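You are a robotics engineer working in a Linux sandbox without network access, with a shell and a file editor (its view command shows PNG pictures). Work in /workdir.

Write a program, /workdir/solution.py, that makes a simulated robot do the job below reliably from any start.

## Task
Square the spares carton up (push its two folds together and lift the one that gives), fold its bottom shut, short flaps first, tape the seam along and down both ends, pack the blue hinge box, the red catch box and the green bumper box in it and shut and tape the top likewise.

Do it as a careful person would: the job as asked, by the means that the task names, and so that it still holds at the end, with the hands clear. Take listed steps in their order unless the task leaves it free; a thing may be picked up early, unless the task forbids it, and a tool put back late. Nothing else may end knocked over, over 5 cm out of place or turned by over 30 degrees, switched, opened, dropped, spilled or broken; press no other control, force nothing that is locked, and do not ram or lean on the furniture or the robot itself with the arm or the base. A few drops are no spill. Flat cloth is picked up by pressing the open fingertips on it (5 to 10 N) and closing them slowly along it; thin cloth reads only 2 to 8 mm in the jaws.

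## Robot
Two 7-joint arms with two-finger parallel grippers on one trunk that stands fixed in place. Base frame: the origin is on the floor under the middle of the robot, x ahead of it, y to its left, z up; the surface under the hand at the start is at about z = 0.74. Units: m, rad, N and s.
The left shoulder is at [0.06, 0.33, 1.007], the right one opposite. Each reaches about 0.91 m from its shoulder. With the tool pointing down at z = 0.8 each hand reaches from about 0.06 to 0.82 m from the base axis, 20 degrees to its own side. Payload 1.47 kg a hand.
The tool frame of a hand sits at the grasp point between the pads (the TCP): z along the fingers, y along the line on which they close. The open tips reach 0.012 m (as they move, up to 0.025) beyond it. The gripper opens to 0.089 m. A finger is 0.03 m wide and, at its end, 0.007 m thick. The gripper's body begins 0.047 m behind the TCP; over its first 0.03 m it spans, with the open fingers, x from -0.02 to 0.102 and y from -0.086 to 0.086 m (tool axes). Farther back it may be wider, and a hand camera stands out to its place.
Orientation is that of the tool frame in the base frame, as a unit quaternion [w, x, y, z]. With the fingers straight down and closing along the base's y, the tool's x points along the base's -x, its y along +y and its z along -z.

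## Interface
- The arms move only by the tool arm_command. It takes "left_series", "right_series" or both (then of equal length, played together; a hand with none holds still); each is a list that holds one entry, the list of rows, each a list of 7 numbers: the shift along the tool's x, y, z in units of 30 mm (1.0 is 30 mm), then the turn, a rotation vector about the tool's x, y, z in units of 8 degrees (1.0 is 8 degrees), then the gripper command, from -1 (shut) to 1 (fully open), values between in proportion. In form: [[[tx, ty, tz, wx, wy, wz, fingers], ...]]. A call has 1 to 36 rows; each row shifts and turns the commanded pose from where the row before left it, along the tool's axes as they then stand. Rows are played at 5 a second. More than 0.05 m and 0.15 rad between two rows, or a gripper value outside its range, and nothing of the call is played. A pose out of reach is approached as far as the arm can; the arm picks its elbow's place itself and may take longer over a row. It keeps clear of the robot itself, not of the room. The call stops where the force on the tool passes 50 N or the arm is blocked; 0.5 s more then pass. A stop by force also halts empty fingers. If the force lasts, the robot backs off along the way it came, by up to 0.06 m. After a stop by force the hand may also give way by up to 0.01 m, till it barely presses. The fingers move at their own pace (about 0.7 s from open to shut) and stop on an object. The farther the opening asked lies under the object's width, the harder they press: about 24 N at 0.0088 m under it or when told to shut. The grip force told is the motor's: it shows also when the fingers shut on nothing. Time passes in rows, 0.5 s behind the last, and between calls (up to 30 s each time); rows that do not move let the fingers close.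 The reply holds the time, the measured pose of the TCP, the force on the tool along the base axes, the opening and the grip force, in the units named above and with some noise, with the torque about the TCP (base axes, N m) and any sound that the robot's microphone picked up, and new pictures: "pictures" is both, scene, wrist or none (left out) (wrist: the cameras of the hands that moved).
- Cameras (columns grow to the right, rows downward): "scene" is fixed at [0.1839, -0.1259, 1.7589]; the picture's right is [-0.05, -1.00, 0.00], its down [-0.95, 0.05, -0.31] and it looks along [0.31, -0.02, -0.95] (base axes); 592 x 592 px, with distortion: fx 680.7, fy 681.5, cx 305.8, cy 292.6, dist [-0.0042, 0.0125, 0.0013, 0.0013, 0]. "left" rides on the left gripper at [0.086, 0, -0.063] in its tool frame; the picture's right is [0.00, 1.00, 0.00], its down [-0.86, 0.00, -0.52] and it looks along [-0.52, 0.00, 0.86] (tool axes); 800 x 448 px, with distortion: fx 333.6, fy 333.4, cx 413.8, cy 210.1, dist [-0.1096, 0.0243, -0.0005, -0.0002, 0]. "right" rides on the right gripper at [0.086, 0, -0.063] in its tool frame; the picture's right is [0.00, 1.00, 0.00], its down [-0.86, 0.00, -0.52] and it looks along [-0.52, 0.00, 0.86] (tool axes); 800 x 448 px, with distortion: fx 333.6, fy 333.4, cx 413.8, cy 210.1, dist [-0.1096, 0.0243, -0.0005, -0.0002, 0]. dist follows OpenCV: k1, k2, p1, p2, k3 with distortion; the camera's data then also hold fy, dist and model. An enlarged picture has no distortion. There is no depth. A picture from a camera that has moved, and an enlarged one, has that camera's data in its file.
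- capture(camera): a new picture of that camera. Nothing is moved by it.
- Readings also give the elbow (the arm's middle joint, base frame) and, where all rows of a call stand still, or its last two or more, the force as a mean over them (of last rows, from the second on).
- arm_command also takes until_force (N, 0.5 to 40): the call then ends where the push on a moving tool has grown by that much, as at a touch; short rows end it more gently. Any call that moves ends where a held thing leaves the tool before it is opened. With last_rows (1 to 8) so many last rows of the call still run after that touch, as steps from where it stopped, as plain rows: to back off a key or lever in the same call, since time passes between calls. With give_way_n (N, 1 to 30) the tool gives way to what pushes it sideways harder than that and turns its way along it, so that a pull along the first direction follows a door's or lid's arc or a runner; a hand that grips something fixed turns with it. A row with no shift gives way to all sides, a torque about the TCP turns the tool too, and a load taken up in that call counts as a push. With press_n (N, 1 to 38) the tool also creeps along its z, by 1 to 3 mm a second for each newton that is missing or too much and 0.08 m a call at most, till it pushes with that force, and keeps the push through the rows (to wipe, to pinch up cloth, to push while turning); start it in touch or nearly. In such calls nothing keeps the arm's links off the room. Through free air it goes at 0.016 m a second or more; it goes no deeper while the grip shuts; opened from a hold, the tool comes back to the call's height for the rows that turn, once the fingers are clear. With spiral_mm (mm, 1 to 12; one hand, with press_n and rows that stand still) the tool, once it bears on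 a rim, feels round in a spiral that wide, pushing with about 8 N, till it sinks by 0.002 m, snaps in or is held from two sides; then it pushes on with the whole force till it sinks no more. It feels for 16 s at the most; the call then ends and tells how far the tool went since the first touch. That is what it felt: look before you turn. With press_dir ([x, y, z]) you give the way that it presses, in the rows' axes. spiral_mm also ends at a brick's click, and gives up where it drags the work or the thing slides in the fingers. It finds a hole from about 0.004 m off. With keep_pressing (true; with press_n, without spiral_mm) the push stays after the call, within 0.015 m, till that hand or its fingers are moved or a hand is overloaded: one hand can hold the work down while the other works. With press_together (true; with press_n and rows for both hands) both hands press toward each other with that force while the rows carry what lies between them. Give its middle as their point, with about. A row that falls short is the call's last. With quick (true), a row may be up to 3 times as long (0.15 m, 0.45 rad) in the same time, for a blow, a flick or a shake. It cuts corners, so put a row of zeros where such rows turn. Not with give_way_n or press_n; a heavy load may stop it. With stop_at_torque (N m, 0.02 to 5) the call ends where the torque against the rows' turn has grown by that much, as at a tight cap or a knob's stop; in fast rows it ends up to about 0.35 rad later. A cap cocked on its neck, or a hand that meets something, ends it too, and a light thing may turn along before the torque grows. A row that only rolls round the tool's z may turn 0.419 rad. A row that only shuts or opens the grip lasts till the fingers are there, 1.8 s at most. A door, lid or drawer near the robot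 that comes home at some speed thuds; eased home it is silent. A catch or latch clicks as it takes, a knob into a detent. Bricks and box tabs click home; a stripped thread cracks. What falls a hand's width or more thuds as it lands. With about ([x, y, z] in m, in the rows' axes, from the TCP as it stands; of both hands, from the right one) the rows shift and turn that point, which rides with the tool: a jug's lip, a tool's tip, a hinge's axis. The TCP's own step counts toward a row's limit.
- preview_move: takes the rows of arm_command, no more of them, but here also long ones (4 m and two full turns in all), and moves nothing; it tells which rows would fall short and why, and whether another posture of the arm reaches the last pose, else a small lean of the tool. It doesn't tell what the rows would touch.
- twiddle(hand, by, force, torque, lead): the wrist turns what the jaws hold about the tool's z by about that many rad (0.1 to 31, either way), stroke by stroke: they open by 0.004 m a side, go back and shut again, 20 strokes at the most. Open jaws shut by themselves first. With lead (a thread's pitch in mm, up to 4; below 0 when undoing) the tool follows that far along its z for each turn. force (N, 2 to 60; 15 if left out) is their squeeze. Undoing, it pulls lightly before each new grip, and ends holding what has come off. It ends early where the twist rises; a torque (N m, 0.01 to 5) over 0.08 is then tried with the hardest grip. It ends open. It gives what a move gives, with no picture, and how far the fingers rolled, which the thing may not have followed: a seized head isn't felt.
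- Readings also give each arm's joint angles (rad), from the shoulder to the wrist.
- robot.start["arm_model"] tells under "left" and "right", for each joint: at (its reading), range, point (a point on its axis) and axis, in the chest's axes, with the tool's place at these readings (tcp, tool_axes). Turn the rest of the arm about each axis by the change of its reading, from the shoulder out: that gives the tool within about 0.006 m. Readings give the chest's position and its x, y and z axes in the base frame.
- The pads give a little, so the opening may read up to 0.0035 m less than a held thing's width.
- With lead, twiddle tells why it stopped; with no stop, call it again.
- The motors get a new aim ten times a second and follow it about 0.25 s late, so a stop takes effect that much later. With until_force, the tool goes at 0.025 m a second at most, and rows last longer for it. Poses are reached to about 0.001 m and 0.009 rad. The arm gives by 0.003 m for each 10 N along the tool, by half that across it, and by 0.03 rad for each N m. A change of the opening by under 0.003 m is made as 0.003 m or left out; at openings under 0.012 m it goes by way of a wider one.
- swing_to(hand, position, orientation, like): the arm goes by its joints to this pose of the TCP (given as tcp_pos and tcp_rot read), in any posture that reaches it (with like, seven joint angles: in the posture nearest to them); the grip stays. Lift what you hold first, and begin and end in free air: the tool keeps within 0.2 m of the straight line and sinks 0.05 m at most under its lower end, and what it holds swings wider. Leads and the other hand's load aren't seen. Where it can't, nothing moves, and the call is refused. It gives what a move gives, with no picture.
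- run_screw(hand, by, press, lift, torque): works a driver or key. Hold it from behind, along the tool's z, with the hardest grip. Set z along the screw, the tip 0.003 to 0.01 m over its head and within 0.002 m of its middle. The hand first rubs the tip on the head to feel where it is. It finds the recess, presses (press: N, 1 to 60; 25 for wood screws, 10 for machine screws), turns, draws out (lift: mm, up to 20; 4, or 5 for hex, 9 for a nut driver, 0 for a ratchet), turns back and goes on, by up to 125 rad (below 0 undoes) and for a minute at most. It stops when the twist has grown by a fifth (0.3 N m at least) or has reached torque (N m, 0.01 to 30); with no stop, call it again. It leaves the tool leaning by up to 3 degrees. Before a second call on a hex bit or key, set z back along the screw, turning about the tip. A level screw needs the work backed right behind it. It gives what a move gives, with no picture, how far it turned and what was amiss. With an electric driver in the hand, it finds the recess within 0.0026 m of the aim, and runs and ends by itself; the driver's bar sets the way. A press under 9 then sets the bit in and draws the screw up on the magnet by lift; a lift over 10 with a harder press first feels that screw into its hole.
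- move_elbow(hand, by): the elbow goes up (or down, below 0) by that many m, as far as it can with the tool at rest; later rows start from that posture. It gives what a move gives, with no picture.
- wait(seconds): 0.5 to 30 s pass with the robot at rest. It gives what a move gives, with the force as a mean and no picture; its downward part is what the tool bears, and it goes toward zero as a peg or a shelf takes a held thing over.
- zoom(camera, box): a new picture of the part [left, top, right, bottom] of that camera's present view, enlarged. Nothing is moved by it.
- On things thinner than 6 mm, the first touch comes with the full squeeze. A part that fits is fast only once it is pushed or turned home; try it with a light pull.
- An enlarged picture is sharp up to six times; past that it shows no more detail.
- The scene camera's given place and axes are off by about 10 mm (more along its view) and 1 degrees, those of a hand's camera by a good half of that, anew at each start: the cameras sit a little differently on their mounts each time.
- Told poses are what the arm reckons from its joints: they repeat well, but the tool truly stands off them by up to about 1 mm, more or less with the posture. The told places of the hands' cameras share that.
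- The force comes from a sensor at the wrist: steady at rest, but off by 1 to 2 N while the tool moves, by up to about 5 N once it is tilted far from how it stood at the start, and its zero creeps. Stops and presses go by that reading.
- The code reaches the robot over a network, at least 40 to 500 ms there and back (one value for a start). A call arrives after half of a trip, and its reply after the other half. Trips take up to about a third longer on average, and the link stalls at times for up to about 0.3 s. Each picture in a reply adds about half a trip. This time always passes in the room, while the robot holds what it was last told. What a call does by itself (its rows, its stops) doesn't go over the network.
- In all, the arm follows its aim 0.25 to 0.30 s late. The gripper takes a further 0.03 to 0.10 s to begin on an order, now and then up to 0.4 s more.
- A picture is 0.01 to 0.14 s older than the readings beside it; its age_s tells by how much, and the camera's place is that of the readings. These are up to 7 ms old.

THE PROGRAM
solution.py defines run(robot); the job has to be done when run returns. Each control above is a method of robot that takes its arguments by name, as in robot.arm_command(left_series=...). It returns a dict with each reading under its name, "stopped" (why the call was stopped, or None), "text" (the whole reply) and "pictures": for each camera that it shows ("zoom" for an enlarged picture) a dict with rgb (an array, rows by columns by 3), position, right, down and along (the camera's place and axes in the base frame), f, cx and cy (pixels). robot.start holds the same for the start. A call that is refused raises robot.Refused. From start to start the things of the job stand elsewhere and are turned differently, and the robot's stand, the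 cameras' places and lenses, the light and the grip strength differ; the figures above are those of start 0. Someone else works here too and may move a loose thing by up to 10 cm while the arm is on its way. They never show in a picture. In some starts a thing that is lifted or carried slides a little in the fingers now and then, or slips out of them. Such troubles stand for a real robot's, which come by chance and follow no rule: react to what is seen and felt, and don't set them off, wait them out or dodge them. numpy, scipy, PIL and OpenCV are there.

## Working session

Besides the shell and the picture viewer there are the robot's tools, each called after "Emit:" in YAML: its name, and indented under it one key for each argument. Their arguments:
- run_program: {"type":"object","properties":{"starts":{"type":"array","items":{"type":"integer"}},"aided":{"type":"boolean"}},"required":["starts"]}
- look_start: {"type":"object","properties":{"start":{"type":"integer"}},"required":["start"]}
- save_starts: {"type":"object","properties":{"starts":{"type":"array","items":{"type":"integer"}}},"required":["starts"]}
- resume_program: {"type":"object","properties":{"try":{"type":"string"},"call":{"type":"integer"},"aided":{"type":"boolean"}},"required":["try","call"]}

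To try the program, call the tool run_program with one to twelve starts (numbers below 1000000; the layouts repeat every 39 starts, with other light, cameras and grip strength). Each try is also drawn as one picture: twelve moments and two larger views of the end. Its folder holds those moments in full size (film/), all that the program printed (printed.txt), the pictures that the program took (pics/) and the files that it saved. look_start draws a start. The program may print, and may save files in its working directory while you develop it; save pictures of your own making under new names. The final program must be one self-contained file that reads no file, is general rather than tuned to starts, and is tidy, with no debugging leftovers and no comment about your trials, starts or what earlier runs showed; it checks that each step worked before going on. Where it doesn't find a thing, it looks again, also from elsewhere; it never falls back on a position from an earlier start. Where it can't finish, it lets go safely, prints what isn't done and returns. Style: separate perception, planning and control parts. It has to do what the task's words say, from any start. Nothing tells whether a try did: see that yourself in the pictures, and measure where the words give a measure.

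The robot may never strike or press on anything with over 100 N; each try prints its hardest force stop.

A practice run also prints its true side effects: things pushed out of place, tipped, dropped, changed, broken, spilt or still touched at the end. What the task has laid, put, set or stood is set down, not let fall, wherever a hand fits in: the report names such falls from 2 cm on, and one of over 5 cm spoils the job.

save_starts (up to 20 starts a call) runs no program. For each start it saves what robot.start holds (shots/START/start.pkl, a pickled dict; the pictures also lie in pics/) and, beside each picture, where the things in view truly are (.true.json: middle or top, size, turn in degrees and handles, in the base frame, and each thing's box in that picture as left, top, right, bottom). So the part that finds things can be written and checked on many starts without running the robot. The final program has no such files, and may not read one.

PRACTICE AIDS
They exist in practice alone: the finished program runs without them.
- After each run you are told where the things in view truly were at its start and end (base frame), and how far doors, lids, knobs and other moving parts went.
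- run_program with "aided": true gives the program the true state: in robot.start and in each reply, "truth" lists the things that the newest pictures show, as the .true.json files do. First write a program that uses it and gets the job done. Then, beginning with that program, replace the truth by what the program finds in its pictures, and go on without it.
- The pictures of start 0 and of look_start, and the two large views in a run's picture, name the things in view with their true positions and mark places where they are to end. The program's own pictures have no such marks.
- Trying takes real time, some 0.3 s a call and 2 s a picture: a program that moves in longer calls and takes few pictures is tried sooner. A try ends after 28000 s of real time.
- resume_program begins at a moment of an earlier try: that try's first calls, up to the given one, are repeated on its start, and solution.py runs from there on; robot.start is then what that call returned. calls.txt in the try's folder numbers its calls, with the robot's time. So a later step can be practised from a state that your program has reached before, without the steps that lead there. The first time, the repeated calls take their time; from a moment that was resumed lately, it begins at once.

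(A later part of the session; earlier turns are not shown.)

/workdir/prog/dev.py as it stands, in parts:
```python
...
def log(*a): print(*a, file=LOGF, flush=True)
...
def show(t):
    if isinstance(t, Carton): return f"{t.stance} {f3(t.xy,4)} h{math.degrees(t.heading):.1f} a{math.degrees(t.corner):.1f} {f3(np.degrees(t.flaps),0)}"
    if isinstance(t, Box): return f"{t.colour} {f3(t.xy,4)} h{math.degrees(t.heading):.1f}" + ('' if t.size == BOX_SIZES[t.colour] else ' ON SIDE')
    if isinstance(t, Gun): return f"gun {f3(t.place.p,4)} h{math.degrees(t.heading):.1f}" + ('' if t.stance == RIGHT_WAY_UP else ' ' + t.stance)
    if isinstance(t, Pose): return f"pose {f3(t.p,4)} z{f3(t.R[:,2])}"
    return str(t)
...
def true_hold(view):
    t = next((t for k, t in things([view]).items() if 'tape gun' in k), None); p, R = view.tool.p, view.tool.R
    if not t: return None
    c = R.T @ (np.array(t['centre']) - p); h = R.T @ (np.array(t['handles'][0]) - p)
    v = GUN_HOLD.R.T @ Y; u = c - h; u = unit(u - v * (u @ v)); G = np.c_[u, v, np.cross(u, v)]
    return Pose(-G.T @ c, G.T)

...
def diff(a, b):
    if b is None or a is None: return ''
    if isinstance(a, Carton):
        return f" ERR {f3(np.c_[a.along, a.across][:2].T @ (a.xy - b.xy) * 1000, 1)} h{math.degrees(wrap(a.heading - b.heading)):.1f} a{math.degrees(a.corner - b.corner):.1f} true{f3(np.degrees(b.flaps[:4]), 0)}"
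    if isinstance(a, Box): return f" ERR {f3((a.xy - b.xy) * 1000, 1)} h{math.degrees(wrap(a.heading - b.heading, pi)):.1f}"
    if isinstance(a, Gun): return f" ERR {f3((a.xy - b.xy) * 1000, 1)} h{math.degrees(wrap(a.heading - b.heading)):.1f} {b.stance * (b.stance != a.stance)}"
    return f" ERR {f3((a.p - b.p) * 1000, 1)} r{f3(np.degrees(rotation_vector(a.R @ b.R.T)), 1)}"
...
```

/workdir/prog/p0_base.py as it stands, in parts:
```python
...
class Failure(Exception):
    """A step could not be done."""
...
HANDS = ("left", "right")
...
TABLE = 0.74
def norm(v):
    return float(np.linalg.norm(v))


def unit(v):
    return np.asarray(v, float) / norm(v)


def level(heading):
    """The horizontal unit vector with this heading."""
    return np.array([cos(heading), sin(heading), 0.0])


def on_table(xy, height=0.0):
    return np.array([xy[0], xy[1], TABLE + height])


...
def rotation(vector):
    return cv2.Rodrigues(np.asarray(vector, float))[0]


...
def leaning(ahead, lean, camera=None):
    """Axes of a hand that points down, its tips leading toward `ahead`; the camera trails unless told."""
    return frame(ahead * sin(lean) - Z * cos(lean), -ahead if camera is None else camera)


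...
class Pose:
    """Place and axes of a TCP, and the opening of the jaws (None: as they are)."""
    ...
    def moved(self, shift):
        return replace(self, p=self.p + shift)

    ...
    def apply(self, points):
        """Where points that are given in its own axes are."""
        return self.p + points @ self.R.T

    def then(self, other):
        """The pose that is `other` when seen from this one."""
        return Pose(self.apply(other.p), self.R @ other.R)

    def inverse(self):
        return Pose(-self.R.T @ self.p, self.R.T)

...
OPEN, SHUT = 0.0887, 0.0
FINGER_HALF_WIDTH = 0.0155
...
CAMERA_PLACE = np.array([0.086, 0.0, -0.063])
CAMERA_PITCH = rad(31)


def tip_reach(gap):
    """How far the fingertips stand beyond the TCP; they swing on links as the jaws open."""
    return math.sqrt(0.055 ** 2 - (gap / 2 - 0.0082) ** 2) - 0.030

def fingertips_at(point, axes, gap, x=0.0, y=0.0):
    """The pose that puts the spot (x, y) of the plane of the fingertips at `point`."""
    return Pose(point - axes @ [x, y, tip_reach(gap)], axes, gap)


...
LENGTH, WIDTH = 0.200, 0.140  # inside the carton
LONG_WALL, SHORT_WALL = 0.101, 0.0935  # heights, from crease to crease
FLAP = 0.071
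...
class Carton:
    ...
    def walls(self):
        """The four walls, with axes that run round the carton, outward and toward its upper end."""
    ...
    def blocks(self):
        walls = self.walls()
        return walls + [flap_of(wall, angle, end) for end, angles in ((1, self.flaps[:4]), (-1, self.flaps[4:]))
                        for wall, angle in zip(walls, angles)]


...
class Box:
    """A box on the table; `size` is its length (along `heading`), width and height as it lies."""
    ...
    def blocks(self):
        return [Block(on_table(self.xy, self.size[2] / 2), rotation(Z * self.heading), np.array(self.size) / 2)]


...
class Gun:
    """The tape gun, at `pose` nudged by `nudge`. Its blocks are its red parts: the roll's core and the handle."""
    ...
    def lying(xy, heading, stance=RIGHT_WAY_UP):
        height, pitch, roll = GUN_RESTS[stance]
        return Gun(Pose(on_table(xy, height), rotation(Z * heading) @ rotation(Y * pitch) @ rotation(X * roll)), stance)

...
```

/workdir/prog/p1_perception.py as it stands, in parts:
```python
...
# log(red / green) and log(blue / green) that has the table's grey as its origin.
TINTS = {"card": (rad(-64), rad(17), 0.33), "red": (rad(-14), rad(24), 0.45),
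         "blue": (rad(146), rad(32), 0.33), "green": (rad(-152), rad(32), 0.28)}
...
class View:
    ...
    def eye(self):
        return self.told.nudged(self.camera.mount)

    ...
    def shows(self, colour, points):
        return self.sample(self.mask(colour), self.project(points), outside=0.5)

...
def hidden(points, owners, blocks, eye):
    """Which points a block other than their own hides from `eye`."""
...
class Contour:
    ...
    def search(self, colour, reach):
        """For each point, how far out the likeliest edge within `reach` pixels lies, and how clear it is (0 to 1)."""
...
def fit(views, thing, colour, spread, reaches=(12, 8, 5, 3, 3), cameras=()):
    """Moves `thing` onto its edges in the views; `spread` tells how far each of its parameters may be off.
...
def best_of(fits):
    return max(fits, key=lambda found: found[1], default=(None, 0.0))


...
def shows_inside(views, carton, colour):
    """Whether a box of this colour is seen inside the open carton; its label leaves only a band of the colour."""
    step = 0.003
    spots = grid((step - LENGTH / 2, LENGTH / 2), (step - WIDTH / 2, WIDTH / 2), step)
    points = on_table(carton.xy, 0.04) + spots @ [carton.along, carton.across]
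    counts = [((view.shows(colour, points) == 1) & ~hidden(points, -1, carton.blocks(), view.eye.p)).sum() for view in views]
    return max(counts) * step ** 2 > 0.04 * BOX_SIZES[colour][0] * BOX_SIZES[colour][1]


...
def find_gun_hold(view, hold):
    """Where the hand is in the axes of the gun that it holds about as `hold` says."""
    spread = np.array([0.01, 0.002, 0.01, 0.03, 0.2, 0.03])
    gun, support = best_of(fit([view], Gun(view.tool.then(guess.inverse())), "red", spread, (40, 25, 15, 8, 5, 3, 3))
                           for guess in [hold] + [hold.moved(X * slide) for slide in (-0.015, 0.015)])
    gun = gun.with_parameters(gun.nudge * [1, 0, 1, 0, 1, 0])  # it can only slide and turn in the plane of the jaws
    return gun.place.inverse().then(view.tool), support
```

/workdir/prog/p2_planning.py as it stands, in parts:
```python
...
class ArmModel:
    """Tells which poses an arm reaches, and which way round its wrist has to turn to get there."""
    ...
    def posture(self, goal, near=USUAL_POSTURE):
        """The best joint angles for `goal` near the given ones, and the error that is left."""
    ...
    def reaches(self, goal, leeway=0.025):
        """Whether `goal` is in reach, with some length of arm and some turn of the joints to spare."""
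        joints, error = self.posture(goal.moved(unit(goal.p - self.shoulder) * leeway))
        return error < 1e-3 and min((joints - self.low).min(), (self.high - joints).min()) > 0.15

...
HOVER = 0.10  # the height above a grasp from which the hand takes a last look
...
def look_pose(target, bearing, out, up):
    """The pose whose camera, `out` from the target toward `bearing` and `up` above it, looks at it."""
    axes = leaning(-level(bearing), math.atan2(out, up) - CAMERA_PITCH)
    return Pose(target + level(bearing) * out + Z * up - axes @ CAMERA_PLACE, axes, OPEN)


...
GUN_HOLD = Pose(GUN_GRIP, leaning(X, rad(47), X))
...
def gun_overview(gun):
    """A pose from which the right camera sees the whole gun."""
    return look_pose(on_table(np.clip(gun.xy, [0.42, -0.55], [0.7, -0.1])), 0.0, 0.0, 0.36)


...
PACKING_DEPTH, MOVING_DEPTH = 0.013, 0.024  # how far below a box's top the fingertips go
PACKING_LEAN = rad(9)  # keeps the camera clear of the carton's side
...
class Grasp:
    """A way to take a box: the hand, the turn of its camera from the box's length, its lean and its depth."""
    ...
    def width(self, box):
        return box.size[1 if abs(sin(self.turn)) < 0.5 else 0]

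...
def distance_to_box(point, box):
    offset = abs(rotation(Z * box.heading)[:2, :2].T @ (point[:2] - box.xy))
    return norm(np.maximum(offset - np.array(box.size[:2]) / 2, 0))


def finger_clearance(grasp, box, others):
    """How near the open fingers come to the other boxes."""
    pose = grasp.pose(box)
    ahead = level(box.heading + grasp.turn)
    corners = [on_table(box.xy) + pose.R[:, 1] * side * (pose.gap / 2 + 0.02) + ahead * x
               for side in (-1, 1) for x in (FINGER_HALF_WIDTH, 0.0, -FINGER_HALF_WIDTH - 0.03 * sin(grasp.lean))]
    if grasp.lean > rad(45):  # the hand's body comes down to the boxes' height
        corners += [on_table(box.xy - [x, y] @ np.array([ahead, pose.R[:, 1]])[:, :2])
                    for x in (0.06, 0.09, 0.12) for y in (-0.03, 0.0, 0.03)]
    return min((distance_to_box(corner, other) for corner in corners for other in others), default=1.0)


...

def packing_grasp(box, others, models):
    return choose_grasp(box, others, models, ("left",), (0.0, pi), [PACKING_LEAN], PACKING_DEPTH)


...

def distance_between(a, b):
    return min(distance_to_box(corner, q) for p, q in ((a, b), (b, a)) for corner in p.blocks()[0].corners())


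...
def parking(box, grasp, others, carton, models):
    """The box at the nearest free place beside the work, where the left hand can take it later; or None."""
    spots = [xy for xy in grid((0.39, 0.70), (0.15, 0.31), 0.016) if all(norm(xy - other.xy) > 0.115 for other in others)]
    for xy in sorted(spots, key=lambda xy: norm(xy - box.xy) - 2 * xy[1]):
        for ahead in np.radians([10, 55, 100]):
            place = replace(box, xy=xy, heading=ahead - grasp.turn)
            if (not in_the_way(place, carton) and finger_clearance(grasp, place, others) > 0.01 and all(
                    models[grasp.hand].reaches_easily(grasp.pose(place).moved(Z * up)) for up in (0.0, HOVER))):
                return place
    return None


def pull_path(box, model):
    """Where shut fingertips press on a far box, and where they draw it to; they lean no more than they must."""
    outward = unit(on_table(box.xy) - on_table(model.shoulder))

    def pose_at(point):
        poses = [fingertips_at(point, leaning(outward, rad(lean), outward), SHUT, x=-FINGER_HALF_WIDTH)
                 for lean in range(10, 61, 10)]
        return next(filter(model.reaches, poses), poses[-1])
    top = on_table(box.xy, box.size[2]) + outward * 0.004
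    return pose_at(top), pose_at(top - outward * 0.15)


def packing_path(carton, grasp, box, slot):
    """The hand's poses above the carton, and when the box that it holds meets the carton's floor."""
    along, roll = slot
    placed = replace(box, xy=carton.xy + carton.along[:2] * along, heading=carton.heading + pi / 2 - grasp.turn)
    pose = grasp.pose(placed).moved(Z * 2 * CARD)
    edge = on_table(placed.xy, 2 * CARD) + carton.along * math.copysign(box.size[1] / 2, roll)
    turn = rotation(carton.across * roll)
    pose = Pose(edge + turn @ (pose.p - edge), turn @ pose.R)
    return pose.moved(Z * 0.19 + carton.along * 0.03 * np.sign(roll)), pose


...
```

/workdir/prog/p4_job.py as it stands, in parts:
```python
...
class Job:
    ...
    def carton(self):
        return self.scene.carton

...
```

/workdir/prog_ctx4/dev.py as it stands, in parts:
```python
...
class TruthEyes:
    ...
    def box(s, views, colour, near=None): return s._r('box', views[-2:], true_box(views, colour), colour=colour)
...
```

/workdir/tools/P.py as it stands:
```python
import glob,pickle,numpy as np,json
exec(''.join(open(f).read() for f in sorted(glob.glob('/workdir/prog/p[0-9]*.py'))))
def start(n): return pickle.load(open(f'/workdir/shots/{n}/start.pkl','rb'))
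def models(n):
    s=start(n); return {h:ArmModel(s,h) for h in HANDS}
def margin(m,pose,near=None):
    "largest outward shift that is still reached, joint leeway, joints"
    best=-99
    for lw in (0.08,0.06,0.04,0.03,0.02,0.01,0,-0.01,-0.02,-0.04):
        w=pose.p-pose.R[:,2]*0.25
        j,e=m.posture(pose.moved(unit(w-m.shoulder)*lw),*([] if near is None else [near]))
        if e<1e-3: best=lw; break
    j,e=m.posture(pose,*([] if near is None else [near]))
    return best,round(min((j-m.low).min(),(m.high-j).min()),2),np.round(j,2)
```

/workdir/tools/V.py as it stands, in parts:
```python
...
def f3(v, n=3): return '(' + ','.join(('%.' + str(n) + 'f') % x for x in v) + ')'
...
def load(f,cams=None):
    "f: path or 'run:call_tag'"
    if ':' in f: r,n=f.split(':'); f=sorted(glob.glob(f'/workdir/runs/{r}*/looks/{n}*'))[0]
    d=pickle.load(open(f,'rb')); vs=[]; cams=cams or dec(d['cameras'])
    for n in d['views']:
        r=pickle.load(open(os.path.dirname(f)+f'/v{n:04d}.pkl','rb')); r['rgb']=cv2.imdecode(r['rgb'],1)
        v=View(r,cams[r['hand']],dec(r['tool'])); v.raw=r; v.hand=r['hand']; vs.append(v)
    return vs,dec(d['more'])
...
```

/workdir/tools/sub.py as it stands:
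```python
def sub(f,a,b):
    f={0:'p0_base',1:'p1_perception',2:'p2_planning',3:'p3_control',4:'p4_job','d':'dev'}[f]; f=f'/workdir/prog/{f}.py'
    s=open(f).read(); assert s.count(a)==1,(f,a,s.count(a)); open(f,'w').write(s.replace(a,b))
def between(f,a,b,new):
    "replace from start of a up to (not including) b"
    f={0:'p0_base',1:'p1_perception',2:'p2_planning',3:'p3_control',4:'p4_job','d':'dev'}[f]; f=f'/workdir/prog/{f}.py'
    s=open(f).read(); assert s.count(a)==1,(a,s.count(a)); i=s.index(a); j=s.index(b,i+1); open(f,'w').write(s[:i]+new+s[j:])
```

```bash
cd /workdir; cat > /tmp/e.py <<'EOF'
exec(open('/workdir/tools/sub.py').read())
sub(1,'"card": (rad(-64), rad(17), 0.33)','"card": (rad(-62), rad(19), 0.18)')
sub(1,'''    counts = [((view.shows(colour, points) == 1) & ~hidden(points, -1, carton.blocks(), view.eye.p)).sum() for view in views]''',
'''    counts = [((view.shows(colour, points) == 1) & ~hidden(points, -1, carton.walls(), view.eye.p)).sum() for view in views]''')
EOF
python3 /tmp/e.py; cat > tools/odd.py <<'EOF'
#!/usr/bin/env python3
# perception results in the logs that are far from the truth or weakly supported
import sys,glob,re,numpy as np
for run in sys.argv[1:]:
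  for f in sorted(glob.glob(f'/workdir/runs/{run}*/log.txt')):
    n=0
    for l in open(f):
        if l[0]=='[': n=int(l[1:l.index(']')])
        if '>>' not in l or ' s=' not in l: continue
        s=float(re.search(r' s=([\d.]+)',l)[1]); bad=s<.6
        m=re.search(r'ERR \(([^)]*)\)',l)
        if m: bad|=np.linalg.norm(eval(m[1]))>5
        if 'find_carton' in l and m and 'lying' not in l:
            a=np.array(eval(re.search(r'a[\d.]+ \(([^)]*)\)',l)[1]))[:4]; t=np.array(eval(re.search(r'true\(([^)]*)\)',l)[1]))
            d=abs(a-t); 
            if min(a[0],a[2])>45 or max(a[0],a[2])>75: d[[1,3]]=0
            bad|=d.max()>6
        if bad and 'None' not in l: print(f.split('/')[-2][:12],n,l.strip()[3:150])
EOF
python3 tools/odd.py 070 071 | grep -v 'start122 [23][0-9][0-9] find_box'
```

```text
070_start109 18 find_box_again[1] red (0.6845,0.0759) h60.1 s=0.50 ERR (-2.5,-1.1) h0.1 0.0s
070_start109 24 find_box_again[1] red (0.6848,0.0759) h60.1 s=0.49 ERR (-2.2,-1.1) h0.1 0.0s
070_start109 212 find_carton[2] bottom up (0.4407,-0.1821) h-126.2 a87.3 (83,93,91,93,2,0,1,0) s=0.70 ERR (1.3,0.2) h0.2 a-0.2 true(90,90,90,90) 1.9s
070_start109 272 find_box_again[1] blue (0.5656,0.3094) h-125.4 s=0.59 ERR (-1.4,-1.6) h-0.4 0.0s
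070_start109 289 find_box_again[1] red (0.6924,0.3103) h99.7 s=0.56 ERR (-1.6,0.3) h-0.3 0.0s
070_start109 312 find_box_again[1] green (0.4350,0.3089) h145.2 s=0.55 ERR (-3.0,-2.1) h0.2 0.0s
070_start109 351 find_carton[1] upright (0.4326,-0.1793) h-127.7 a91.1 (81,84,53,81,84,93,91,92) s=0.78 ERR (2.0,0.4) h0.2 a0.3 true(90,90,53,90) 1.5s
070_start82 65 find_box_again[1] green (0.8188,0.0223) h15.0 s=0.56 ERR (0.8,-1.7) h-0.0 0.0s
070_start82 287 find_box_again[1] red (0.6615,0.3111) h100.4 s=0.59 ERR (-1.5,1.1) h-0.6 0.0s
070_start82 298 find_carton[1] upright (0.4289,-0.1741) h-128.9 a92.3 (-43,3,-52,0,85,92,93,93) s=0.77 ERR (1.5,-2.4) h-0.0 a-0.2 true(-50,0,-51,0) 1.2s
070_start85 10 find_box[6] blue (0.5148,0.1202) h102.7 s=0.90 ERR (3.8,-3.8) h-0.3 2.6s
070_start85 47 find_box_again[1] red (0.8114,0.0098) h109.9 s=0.44 ERR (-47.6,-3.2) h-0.1 0.0s
070_start85 50 find_box_again[1] red (0.8142,0.0120) h113.2 s=0.00 ERR (-44.8,-1.0) h3.2 0.0s
070_start85 63 find_box_again[1] red (0.8610,0.0100) h110.6 s=0.00 ERR (139.0,-57.0) h-2.4 0.0s
070_start85 202 find_carton[2] bottom up (0.4448,-0.1830) h-124.8 a87.1 (99,96,91,96,1,0,1,1) s=0.70 ERR (-0.3,2.2) h0.5 a-0.3 true(90,90,90,90) 2.1s
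070_start85 262 find_box_again[1] blue (0.5205,0.3079) h-123.2 s=0.54 ERR (2.5,-1.1) h1.8 0.0s
070_start85 268 find_box_again[1] blue (0.5203,0.3078) h-123.4 s=0.54 ERR (2.3,-1.2) h1.6 0.0s
070_start85 294 find_box_again[1] red (0.7220,0.0636) h111.6 s=0.58 ERR (0.0,-3.4) h-1.4 0.0s
070_start85 312 find_box_again[1] red (0.6898,0.0734) h127.7 s=0.55 ERR (1.8,-2.6) h0.7 0.0s
070_start85 335 find_box_again[1] green (0.7000,0.1596) h111.1 s=0.54 ERR (-0.0,-3.4) h1.1 0.0s
070_start85 341 find_box_again[1] green (0.7000,0.1593) h111.1 s=0.56 ERR (0.0,-3.7) h1.1 0.0s
070_start85 352 find_carton[1] upright (0.4329,-0.1731) h-128.5 a92.3 (-26,-0,-54,24,98,94,91,95) s=0.68 ERR (1.3,2.0) h0.1 a-0.1 true(-51,-0,-51,0) 4.9s
070_start85 438 find_carton[2] upright (0.4382,-0.1789) h-126.7 a90.2 (101,99,103,99,98,94,90,94) s=0.72 ERR (0.5,2.8) h0.5 a-0.8 true(90,90,90,90) 11.5s
070_start98 143 find_carton[1] bottom up (0.4359,-0.1900) h-128.0 a89.9 (81,83,54,83,0,0,3,-0) s=0.81 ERR (1.7,-1.0) h0.1 a1.1 true(90,90,53,97) 1.1s
070_start98 199 find_gun[1] gun (0.9029,-0.4899,0.7853) h-6.2 on edge s=0.29 0.7s
070_start98 202 find_gun[1] gun (0.9121,-0.4882,0.7864) h-3.1 on edge s=0.32 0.8s
070_start98 235 find_carton[1] bottom up (0.4410,-0.1869) h-127.5 a91.5 (83,84,54,81,1,-0,3,0) s=0.84 ERR (0.7,-0.7) h-0.1 a0.2 true(90,90,53,97) 0.9s
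070_start98 288 find_gun[1] gun (0.9101,-0.4958,0.7865) h-4.5 on edge s=0.32 0.9s
070_start98 291 find_gun[1] gun (0.9069,-0.4960,0.7860) h-2.9 on edge s=0.30 0.7s
070_start98 444 find_carton[1] upright (0.4339,-0.1664) h-129.1 a92.7 (-44,1,-52,3,88,93,87,93) s=0.74 ERR (-2.5,0.5) h-0.0 a0.1 true(-51,-0,-50,0) 0.8s
070_start98 475 find_carton[1] upright (0.4330,-0.1701) h-127.7 a91.3 (81,84,53,81,88,93,87,94) s=0.80 ERR (1.2,-1.3) h-0.3 a0.7 true(90,90,53,90) 1.5s
070_start98 529 find_gun[1] gun (0.9085,-0.4953,0.7865) h-5.1 on edge s=0.32 0.8s
070_start98 531 find_gun[1] gun (0.9077,-0.4922,0.7864) h-1.9 on edge s=0.32 0.7s
071_start117 316 find_box_again[1] red (0.6134,0.3119) h8.4 s=0.58 ERR (-0.6,1.9) h-1.6 0.0s
071_start117 339 find_box_again[1] green (0.6935,0.2121) h99.7 s=0.57 ERR (2.5,-1.9) h-0.3 0.0s
071_start118 292 find_box_again[1] green (0.6942,0.0620) h128.3 s=0.59 ERR (0.2,1.0) h-0.7 0.0s
071_start118 381 find_gun_hold[1] pose (-0.0422,-0.0170,-0.0174) z(0.842,-0.000,-0.539) s=0.46 ERR (18.7,-0.1,-20.4) r(-0.0,-5.6,0.0) 0.1s
071_start119 18 find_box_again[1] green (0.5101,0.0746) h139.6 s=0.56 ERR (-0.9,-0.4) h0.6 0.0s
071_start119 279 find_carton[1] upright (0.4305,-0.1732) h-129.8 a92.6 (-51,0,-51,26,87,88,87,90) s=0.81 ERR (0.8,-0.7) h-0.5 a0.0 true(-50,-0,-51,0) 1.0s
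071_start119 296 find_carton[1] upright (0.4315,-0.1736) h-129.6 a92.5 (-50,3,-51,18,87,87,87,90) s=0.80 ERR (0.5,0.4) h-0.3 a-0.0 true(-50,-0,-51,0) 1.0s
071_start119 319 find_carton[1] upright (0.4308,-0.1734) h-129.7 a92.4 (-50,3,-51,21,87,88,87,90) s=0.81 ERR (0.7,-0.3) h-0.4 a-0.2 true(-50,-0,-51,0) 1.0s
071_start122 73 find_box[1] red (0.6949,0.1811) h101.2 s=0.58 ERR (0.9,-0.9) h2.2 0.5s
071_start122 261 find_carton[2] upright (0.4551,-0.1880) h-128.4 a92.4 (-51,1,-52,109,88,90,93,93) s=0.80 ERR (-0.0,1.2) h0.0 a0.2 true(-51,-0,-51,0) 4.7s
071_start122 280 find_carton[1] upright (0.4547,-0.1896) h-128.3 a92.7 (-51,3,-52,46,88,90,93,93) s=0.75 ERR (0.5,1.6) h0.1 a0.4 true(-51,-0,-51,0) 1.3s
071_start122 284 find_carton[2] upright (0.4544,-0.1889) h-128.4 a92.4 (-51,1,-51,100,88,90,94,93) s=0.78 ERR (0.1,0.9) h0.0 a0.1 true(-51,-0,-51,0) 2.1s
071_start122 300 find_carton[2] upright (0.4542,-0.1889) h-128.4 a92.6 (-51,1,-51,100,88,90,94,94) s=0.78 ERR (0.2,0.8) h0.0 a0.3 true(-51,-0,-51,0) 2.1s
071_start122 318 find_carton[2] upright (0.4541,-0.1887) h-128.5 a92.6 (-51,1,-51,100,88,90,95,94) s=0.79 ERR (0.1,0.6) h0.0 a0.3 true(-51,-0,-51,0) 2.0s
071_start125 198 find_carton[2] bottom up (0.4416,-0.1834) h-126.7 a87.1 (87,105,110,97,2,1,2,0) s=0.73 ERR (-0.3,1.1) h0.4 a-0.3 true(90,90,90,91) 2.1s
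```

```bash
cd /workdir; grep -n -A12 -m1 '^-- return_gun' runs/070_start98/log.txt | cut -c1-150 | grep -v '^[0-9]*-\[' ; sed -n '/^-- return_gun/,/^-- [a-qs-z]/p' runs/070_start98/log.txt | grep '>>' | head -8; cat > /tmp/t.py <<'EOF'
exec(open('/workdir/tools/V.py').read())
ims=[]
fs=[f for f in sorted(glob.glob('/workdir/runs/070_start98/looks/0[12]*find_gun_[0-9]*')) if 195<int(f.split('/')[-1][:4])<212]
for f in fs:
    vs,m=load(f); print(f,show(m['result']))
    for v in vs: ims.append(v.raw['rgb'][...,::-1].copy())
while len(ims)%2: ims.append(ims[0]*0)
cv2.imwrite('/workdir/out/m.png',np.vstack([np.hstack(ims[i:i+2]) for i in range(0,len(ims),2)]))
EOF
python3 /tmp/t.py
```

```text
209:-- return_gun @189
211-  >> find_gun_hold[1] pose (-0.0715,-0.0170,0.0061) z(0.764,-0.000,-0.645) s=0.90 ERR (0.6,0.6,0.0) r(-0.0,-0.2,-0.0) 0.1s
220-  >> find_gun[1] gun (0.9029,-0.4899,0.7853) h-6.2 on edge s=0.29 0.7s
  >> find_gun_hold[1] pose (-0.0715,-0.0170,0.0061) z(0.764,-0.000,-0.645) s=0.90 ERR (0.6,0.6,0.0) r(-0.0,-0.2,-0.0) 0.1s
  >> find_gun[1] gun (0.9029,-0.4899,0.7853) h-6.2 on edge s=0.29 0.7s
  >> find_gun[1] gun (0.9121,-0.4882,0.7864) h-3.1 on edge s=0.32 0.8s
  >> find_gun[1] gun (0.8979,-0.4737,0.7690) h-7.1 s=0.94 0.9s
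  >> find_carton[2] bottom up (0.4387,-0.1845) h-127.8 a91.8 (52,89,44,97,1,-1,-0,-0) s=0.83 ERR (-0.1,-1.5) h0.1 a0.1 true(53,88,44,97) 2.2s
  >> find_gun_hold[1] pose (-0.0601,-0.0170,0.0073) z(0.747,-0.000,-0.665) s=0.93 ERR (0.8,1.5,0.2) r(-0.0,-0.4,-0.0) 0.1s
  >> find_gun[1] gun (0.9101,-0.4958,0.7865) h-4.5 on edge s=0.32 0.9s
  >> find_gun[1] gun (0.9069,-0.4960,0.7860) h-2.9 on edge s=0.30 0.7s
/workdir/runs/070_start98/looks/0200_find_gun_52.pkl gun (0.9029,-0.4899,0.7853) h-6.2 on edge
/workdir/runs/070_start98/looks/0203_find_gun_54.pkl gun (0.9121,-0.4882,0.7864) h-3.1 on edge
/workdir/runs/070_start98/looks/0205_find_gun_56.pkl gun (0.8979,-0.4737,0.7690) h-7.1
```

View /workdir/out/m.png

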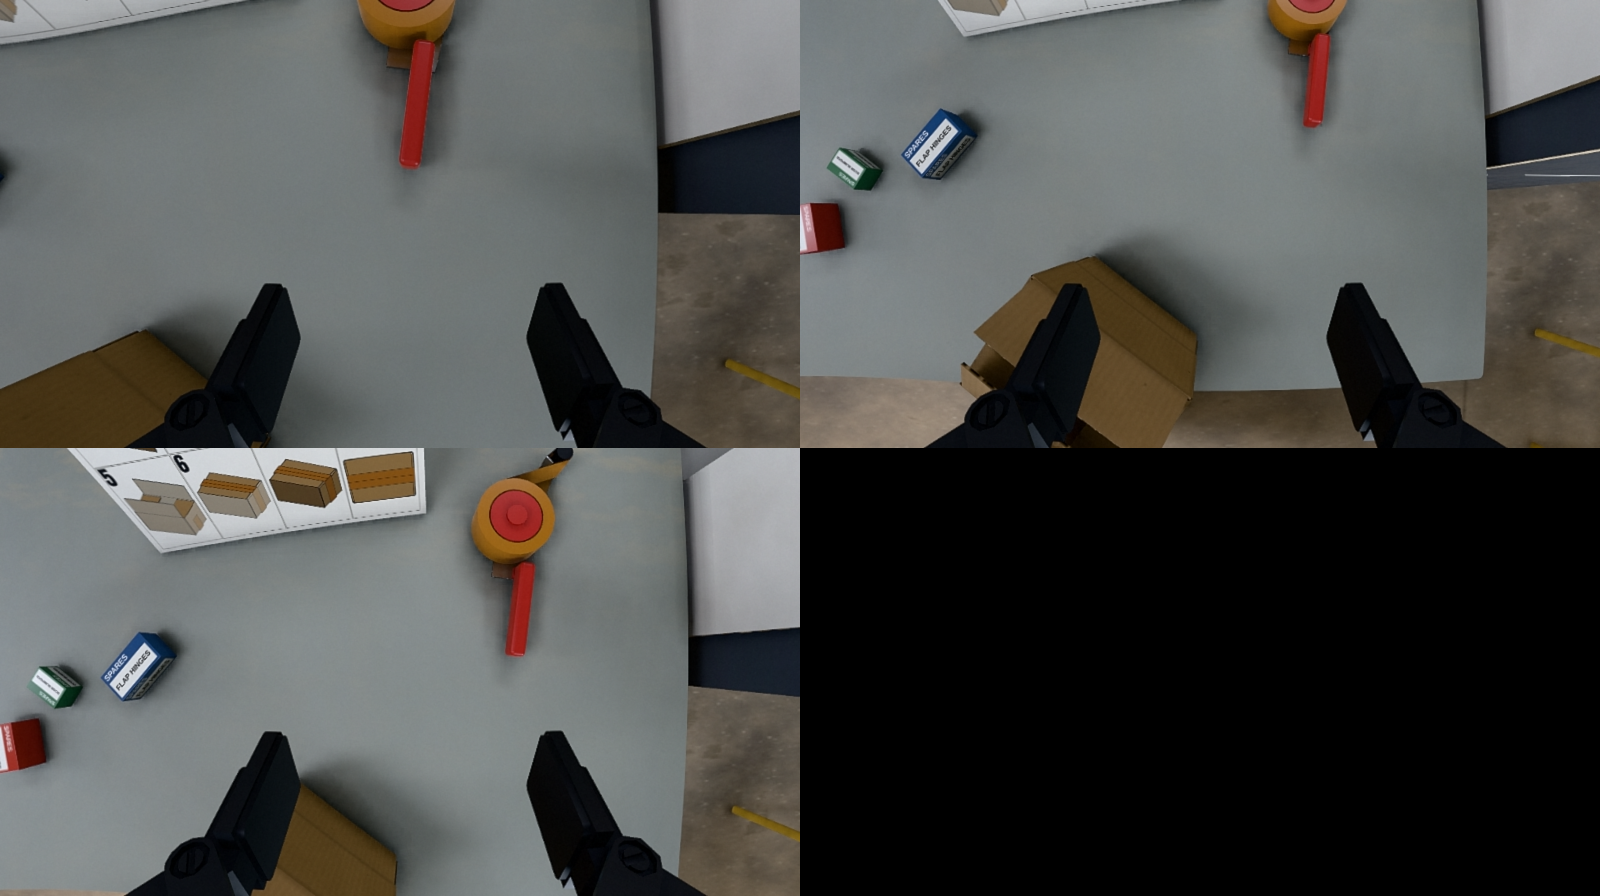

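```bash
cd /workdir; cat > /tmp/e.py <<'EOF'
exec(open('/workdir/tools/sub.py').read())
sub(2,'''    return look_pose(on_table(np.clip(gun.xy, [0.42, -0.55], [0.7, -0.1])), 0.0, 0.0, 0.36)''',
'''    target = on_table(np.clip(gun.xy, [0.42, -0.55], [0.9, -0.1]))
    return look_pose(target, 0.0, min(0.0, 0.7 - target[0]), 0.36)''')
sub(1,'''    gun, support = best_of(fit([view], Gun(view.tool.then(guess.inverse())), "red", spread, (40, 25, 15, 8, 5, 3, 3))
                           for guess in [hold] + [hold.moved(X * slide) for slide in (-0.015, 0.015)])''',
'''    guesses = [Pose(hold.p + X * slide, rotation(Y * rad(turn)) @ hold.R) for slide in (0, -0.015, 0.015) for turn in (0, -6)]
    gun, support = best_of(fit([view], Gun(view.tool.then(guess.inverse())), "red", spread, (40, 25, 15, 8, 5, 3, 3))
                           for guess in guesses)''')
EOF
python3 /tmp/e.py; cat > /tmp/t.py <<'EOF'
exec(open('/workdir/tools/V.py').read())
vs,m=load('071_start118:0382_find_gun_hold') if glob.glob('/workdir/runs/071_start118/looks/0382_find_gun_hold*') else load('071_start118:0381_find_gun_hold')
h,s=find_gun_hold(vs[0],GUN_HOLD); print(show(h),s,diff(h,true_hold(vs[0])))
st=pickle.load(open('/workdir/shots/0/start.pkl','rb')); M=ArmModel(st,'right')
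for xy in [(.9,-.47),(.85,-.58),(.8,-.4),(.75,-.55),(.6,-.6),(.45,-.3)]:
    p=gun_overview(Gun.lying(np.array(xy),0)); print(xy,f3(p.p),M.reaches(p),f3(M.posture(p)[0],1))
EOF
python3 /tmp/t.py; for r in 071_start117 070_start98 070_start85; do grep -B9 -A14 'RETRY.*lost' runs/$r/log.txt | grep -E 'pick_box|find_box|thud|RETRY|^\[.*g[0-9]' | cut -c1-150; echo; done
```

```text
pose (-0.0609,-0.0170,0.0053) z(0.790,-0.000,-0.613) 0.9195044334017447  ERR (0.0,-0.1,2.3) r(0.0,-0.5,-0.0)
(0.9, -0.47) (0.712,-0.470,0.994) True (-0.0,0.3,-0.1,1.9,2.0,0.2,-2.0)
(0.85, -0.58) (0.700,-0.550,0.993) True (-0.3,0.3,-0.0,1.9,1.4,0.3,-1.6)
(0.8, -0.4) (0.687,-0.400,0.994) True (0.0,0.2,-0.1,2.1,0.7,0.1,-0.7)
(0.75, -0.55) (0.673,-0.550,0.997) True (-0.4,0.2,0.0,1.9,0.6,0.4,-0.9)
(0.6, -0.6) (0.559,-0.550,1.002) True (-0.2,-0.1,-0.3,2.2,0.4,0.6,-0.8)
(0.45, -0.3) (0.409,-0.300,1.002) True (0.0,-0.9,0.1,2.8,-0.0,0.6,0.1)
  >> find_box_again[1] blue (0.4854,0.3102) h55.2 s=0.80 ERR (-2.6,0.2) h0.2 0.0s
  >> find_box_again[1] blue (0.4862,0.3104) h54.8 s=0.66 ERR (-1.8,0.4) h-0.2 0.0s
[282] 606s x3 |l F(-0.2,-0.0,-0.3) g52.1/28
[283] 607s x4 |l F(-0.3,0.0,-2.1) g52.1/28
[284] 609s x4 |l F(-0.4,-0.2,-1.7) g52.1/28
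[285] 611s x17 |l F(-0.8,-0.3,-0.4) e(-270,-192,-1) r(11.4,-10.1,61.1) !! heard: thud stopped in row 5 (left hand): the held thing left the tool
!!!! RETRY Failure('a hand lost what it held') pack>pack_box>go_over>go_over>travel
  >> find_box[4] blue (0.4763,0.2152) h32.1 s=0.88 ERR (-1.7,1.2) h0.1 1.8s
  >> find_box[4] blue (0.4763,0.2152) h32.1 s=0.88 ERR (-1.7,1.2) h0.1 1.7s
  >> find_box[4] red (0.6140,0.3110) h10.7 s=0.87 ERR (-0.0,1.0) h0.7 1.7s
  >> find_box[4] red (0.6140,0.3110) h10.7 s=0.87 ERR (-0.0,1.0) h0.7 1.6s
  >> find_box[4] green (0.6908,0.2135) h100.6 s=0.85 ERR (-0.2,-0.5) h0.6 1.0s
  >> find_box[4] green (0.6908,0.2135) h100.6 s=0.85 ERR (-0.2,-0.5) h0.6 0.9s

  >> find_box_again[1] blue (0.7295,0.0920) h136.6 s=0.81 ERR (1.5,2.0) h-0.4 0.0s
  >> find_box_again[1] blue (0.7303,0.0920) h135.7 s=0.67 ERR (2.3,2.0) h-1.3 0.0s
[357] 794s x3 |l F(-0.0,-0.1,1.9) g52.0
[358] 795s x4 |l F(0.2,0.2,-2.3) g52.0
!!!! RETRY Failure('a hand lost what it held') pack>pack_box>go_over>go_over>rise
  >> find_box[4] blue (0.7291,0.0923) h133.5 s=0.94 ERR (-0.9,0.3) h-1.5 1.7s
  >> find_box[4] blue (0.7291,0.0923) h133.5 s=0.94 ERR (-0.9,0.3) h-1.5 1.6s
  >> find_box[4] red (0.5995,0.3130) h9.4 s=0.84 ERR (1.5,3.0) h-0.6 1.7s
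  >> find_box[4] red (0.5995,0.3130) h9.4 s=0.84 ERR (1.5,3.0) h-0.6 1.3s
  >> find_box[4] green (0.6950,0.2468) h55.1 s=0.88 ERR (2.0,1.8) h0.1 1.0s
  >> find_box[4] green (0.6950,0.2468) h55.1 s=0.88 ERR (2.0,1.8) h0.1 1.0s
  >> find_box_again[1] blue (0.7318,0.0938) h135.8 s=0.79 ERR (1.8,1.8) h0.8 0.0s
  >> find_box_again[1] blue (0.7326,0.0934) h134.3 s=0.70 ERR (2.6,1.4) h-0.7 0.0s
[377] 836s x3 |l F(0.5,0.3,1.9) g52.0
[378] 837s x4 |l F(0.0,0.0,-1.7) g52.0
[379] 839s x4 |l F(0.3,-0.2,-0.4) !! heard: thud stopped in row 4 (left hand): the held thing left the tool
!!!! RETRY Failure('a hand lost what it held') pack>pack_box>go_over>go_over>rise
  >> find_box[4] blue (0.7321,0.0958) h133.7 s=0.94 ERR (-0.9,0.8) h-1.3 2.0s
  >> find_box[4] blue (0.7321,0.0958) h133.7 s=0.94 ERR (-0.9,0.8) h-1.3 2.1s
  >> find_box[4] red (0.5991,0.3133) h9.2 s=0.87 ERR (1.1,3.3) h-0.8 1.1s
  >> find_box[4] red (0.5991,0.3133) h9.2 s=0.87 ERR (1.1,3.3) h-0.8 1.0s
  >> find_box[4] green (0.6950,0.2470) h55.1 s=0.88 ERR (2.0,2.0) h0.1 1.3s
  >> find_box[4] green (0.6950,0.2470) h55.1 s=0.88 ERR (2.0,2.0) h0.1 1.3s

  >> find_box_again[1] red (0.7222,0.0652) h113.1 s=0.85 ERR (0.2,-1.8) h0.1 0.0s
  >> find_box_again[1] red (0.7220,0.0636) h111.6 s=0.58 ERR (0.0,-3.4) h-1.4 0.0s
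[296] 660s x3 |l F(0.7,0.8,0.0) g48.0
[297] 662s x4 |l F(-0.0,-0.1,-1.1) g48.0
!!!! RETRY Failure('a hand lost what it held') pack>pack_box>go_over>go_over>rise
  >> find_box[4] red (0.6905,0.0744) h126.7 s=0.86 ERR (2.5,-1.6) h-0.3 1.5s
  >> find_box[4] red (0.6905,0.0744) h126.7 s=0.86 ERR (2.5,-1.6) h-0.3 1.4s
  >> find_box[4] green (0.7030,0.1597) h113.3 s=0.76 ERR (3.0,-3.3) h3.3 1.4s
  >> find_box[4] green (0.7030,0.1597) h113.3 s=0.76 ERR (3.0,-3.3) h3.3 1.3s
```

```bash
cd /workdir; cp -r prog /tmp/prog_071; cat > /tmp/e.py <<'EOF'
exec(open('/workdir/tools/sub.py').read())
sub(0,'''CAMERA_PITCH = rad(31)
''','''CAMERA_PITCH = rad(31)
# Points on the knuckles, the camera and the hand's body, in the tool's axes.
HAND_OUTLINE = np.array([(x, side * half_width, -behind) for side in (-1, 0, 1) for x, half_width, behind in (
    (0.0, 0.078, 0.05), (0.106, 0.012, 0.085), (-0.02, 0.03, 0.047), (-0.055, 0.03, 0.08), (-0.055, 0.03, 0.115),
    (-0.04, 0.051, 0.15), (0.04, 0.051, 0.15))])
''')
between(2,'def finger_clearance(grasp, box, others):','def packing_grasp(','''def room_taken(carton):
    """The upright carton with its long flaps splayed, as a box to keep the hands away from."""
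    return Box("card", carton.xy, carton.heading, (LENGTH + 0.02, WIDTH + 1.8 * FLAP, LONG_WALL + FLAP))


def hand_clearance(pose, obstacles):
    """How near the hand's body comes to the obstacles on its way down to `pose`."""
    return min((distance_to_box(point, obstacle) for point in pose.apply(HAND_OUTLINE) for obstacle in obstacles
                if point[2] < TABLE + obstacle.size[2] + 0.015), default=1.0)


def grasp_clearance(grasp, box, obstacles):
    """How near the open fingers and the hand's body come to the obstacles."""
    pose = grasp.pose(box)
    ahead = level(box.heading + grasp.turn)
    corners = [on_table(box.xy) + pose.R[:, 1] * side * (pose.gap / 2 + 0.02) + ahead * x
               for side in (-1, 1) for x in (FINGER_HALF_WIDTH, 0.0, -FINGER_HALF_WIDTH - 0.03 * sin(grasp.lean))]
    return min([hand_clearance(pose, obstacles)]
               + [distance_to_box(corner, obstacle) for corner in corners for obstacle in obstacles])


def choose_grasp(box, obstacles, models, hands, turns, leans, depth):
    """The most upright grasp that is in reach and has room, or None. A box that stands on end has none."""
    def awkwardness(grasp):
        outward = unit(on_table(box.xy) - on_table(models[grasp.hand].shoulder))
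        return grasp.lean + 0.1 * hands.index(grasp.hand) - 0.1 * level(box.heading + grasp.turn) @ outward
    grasps = [Grasp(*way, depth) for way in itertools.product(hands, turns, leans) if box.size[2] < box.size[0]]
    for grasp in sorted(grasps, key=awkwardness):
        if grasp.width(box) < OPEN - 0.01 and grasp_clearance(grasp, box, obstacles) > 0.003 and all(
                models[grasp.hand].reaches(grasp.pose(box).moved(Z * up)) for up in (0.0, HOVER)):
            return grasp
    return None


''')
between(2,'def packing_grasp(','def distance_between(','''def packing_grasp(box, obstacles, models):
    return choose_grasp(box, obstacles, models, ("left",), (0.0, pi), [PACKING_LEAN], PACKING_DEPTH)


def moving_grasp(box, obstacles, models):
    turns, leans = np.radians([0, 180, 90, -90]), np.radians([10, 25, 40, 52])
    return choose_grasp(box, obstacles, models, HANDS, turns, leans, MOVING_DEPTH)


''')
sub(2,"finger_clearance(grasp, place, others)","grasp_clearance(grasp, place, others)")
between(2,'def pull_path(box, model):','def packing_path(','''def pull_path(box, obstacles, model):
    """Where shut fingertips press on a box, and where they draw it to; they lean no more than they must."""
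    ways = [unit(on_table(box.xy) - on_table(model.shoulder))] + [unit(on_table(o.xy) - on_table(box.xy)) for o in obstacles]

    def poses_at(point):
        return [fingertips_at(point + way * 0.004, leaning(way, rad(lean), way), SHUT, x=-FINGER_HALF_WIDTH)
                for way in ways for lean in range(10, 61, 10)]
    top = on_table(box.xy, box.size[2])
    goal = top + unit(on_table(CLEAR_SPOT) - on_table(box.xy)) * 0.15
    for start, end in zip(poses_at(top), poses_at(goal)):
        if hand_clearance(start, obstacles) > 0.003 and model.reaches(start) and model.reaches(end):
            return start, end
    raise Failure(f"the {box.colour} box lies out of reach")


''')
EOF
grep -n "pull_box" runs/0[67]*/log.txt | head; sed -n '/^-- pull_box/,/^-- [a-z]*_[bc]/p' runs/070_start82/log.txt | head -20 | cut -c1-150
```

```text
runs/065_start97/log.txt:130:-- pull_box red @116
runs/065_start97/log.txt:145:-- pull_box red @127
runs/070_start85/log.txt:66:-- pull_box red @53
```

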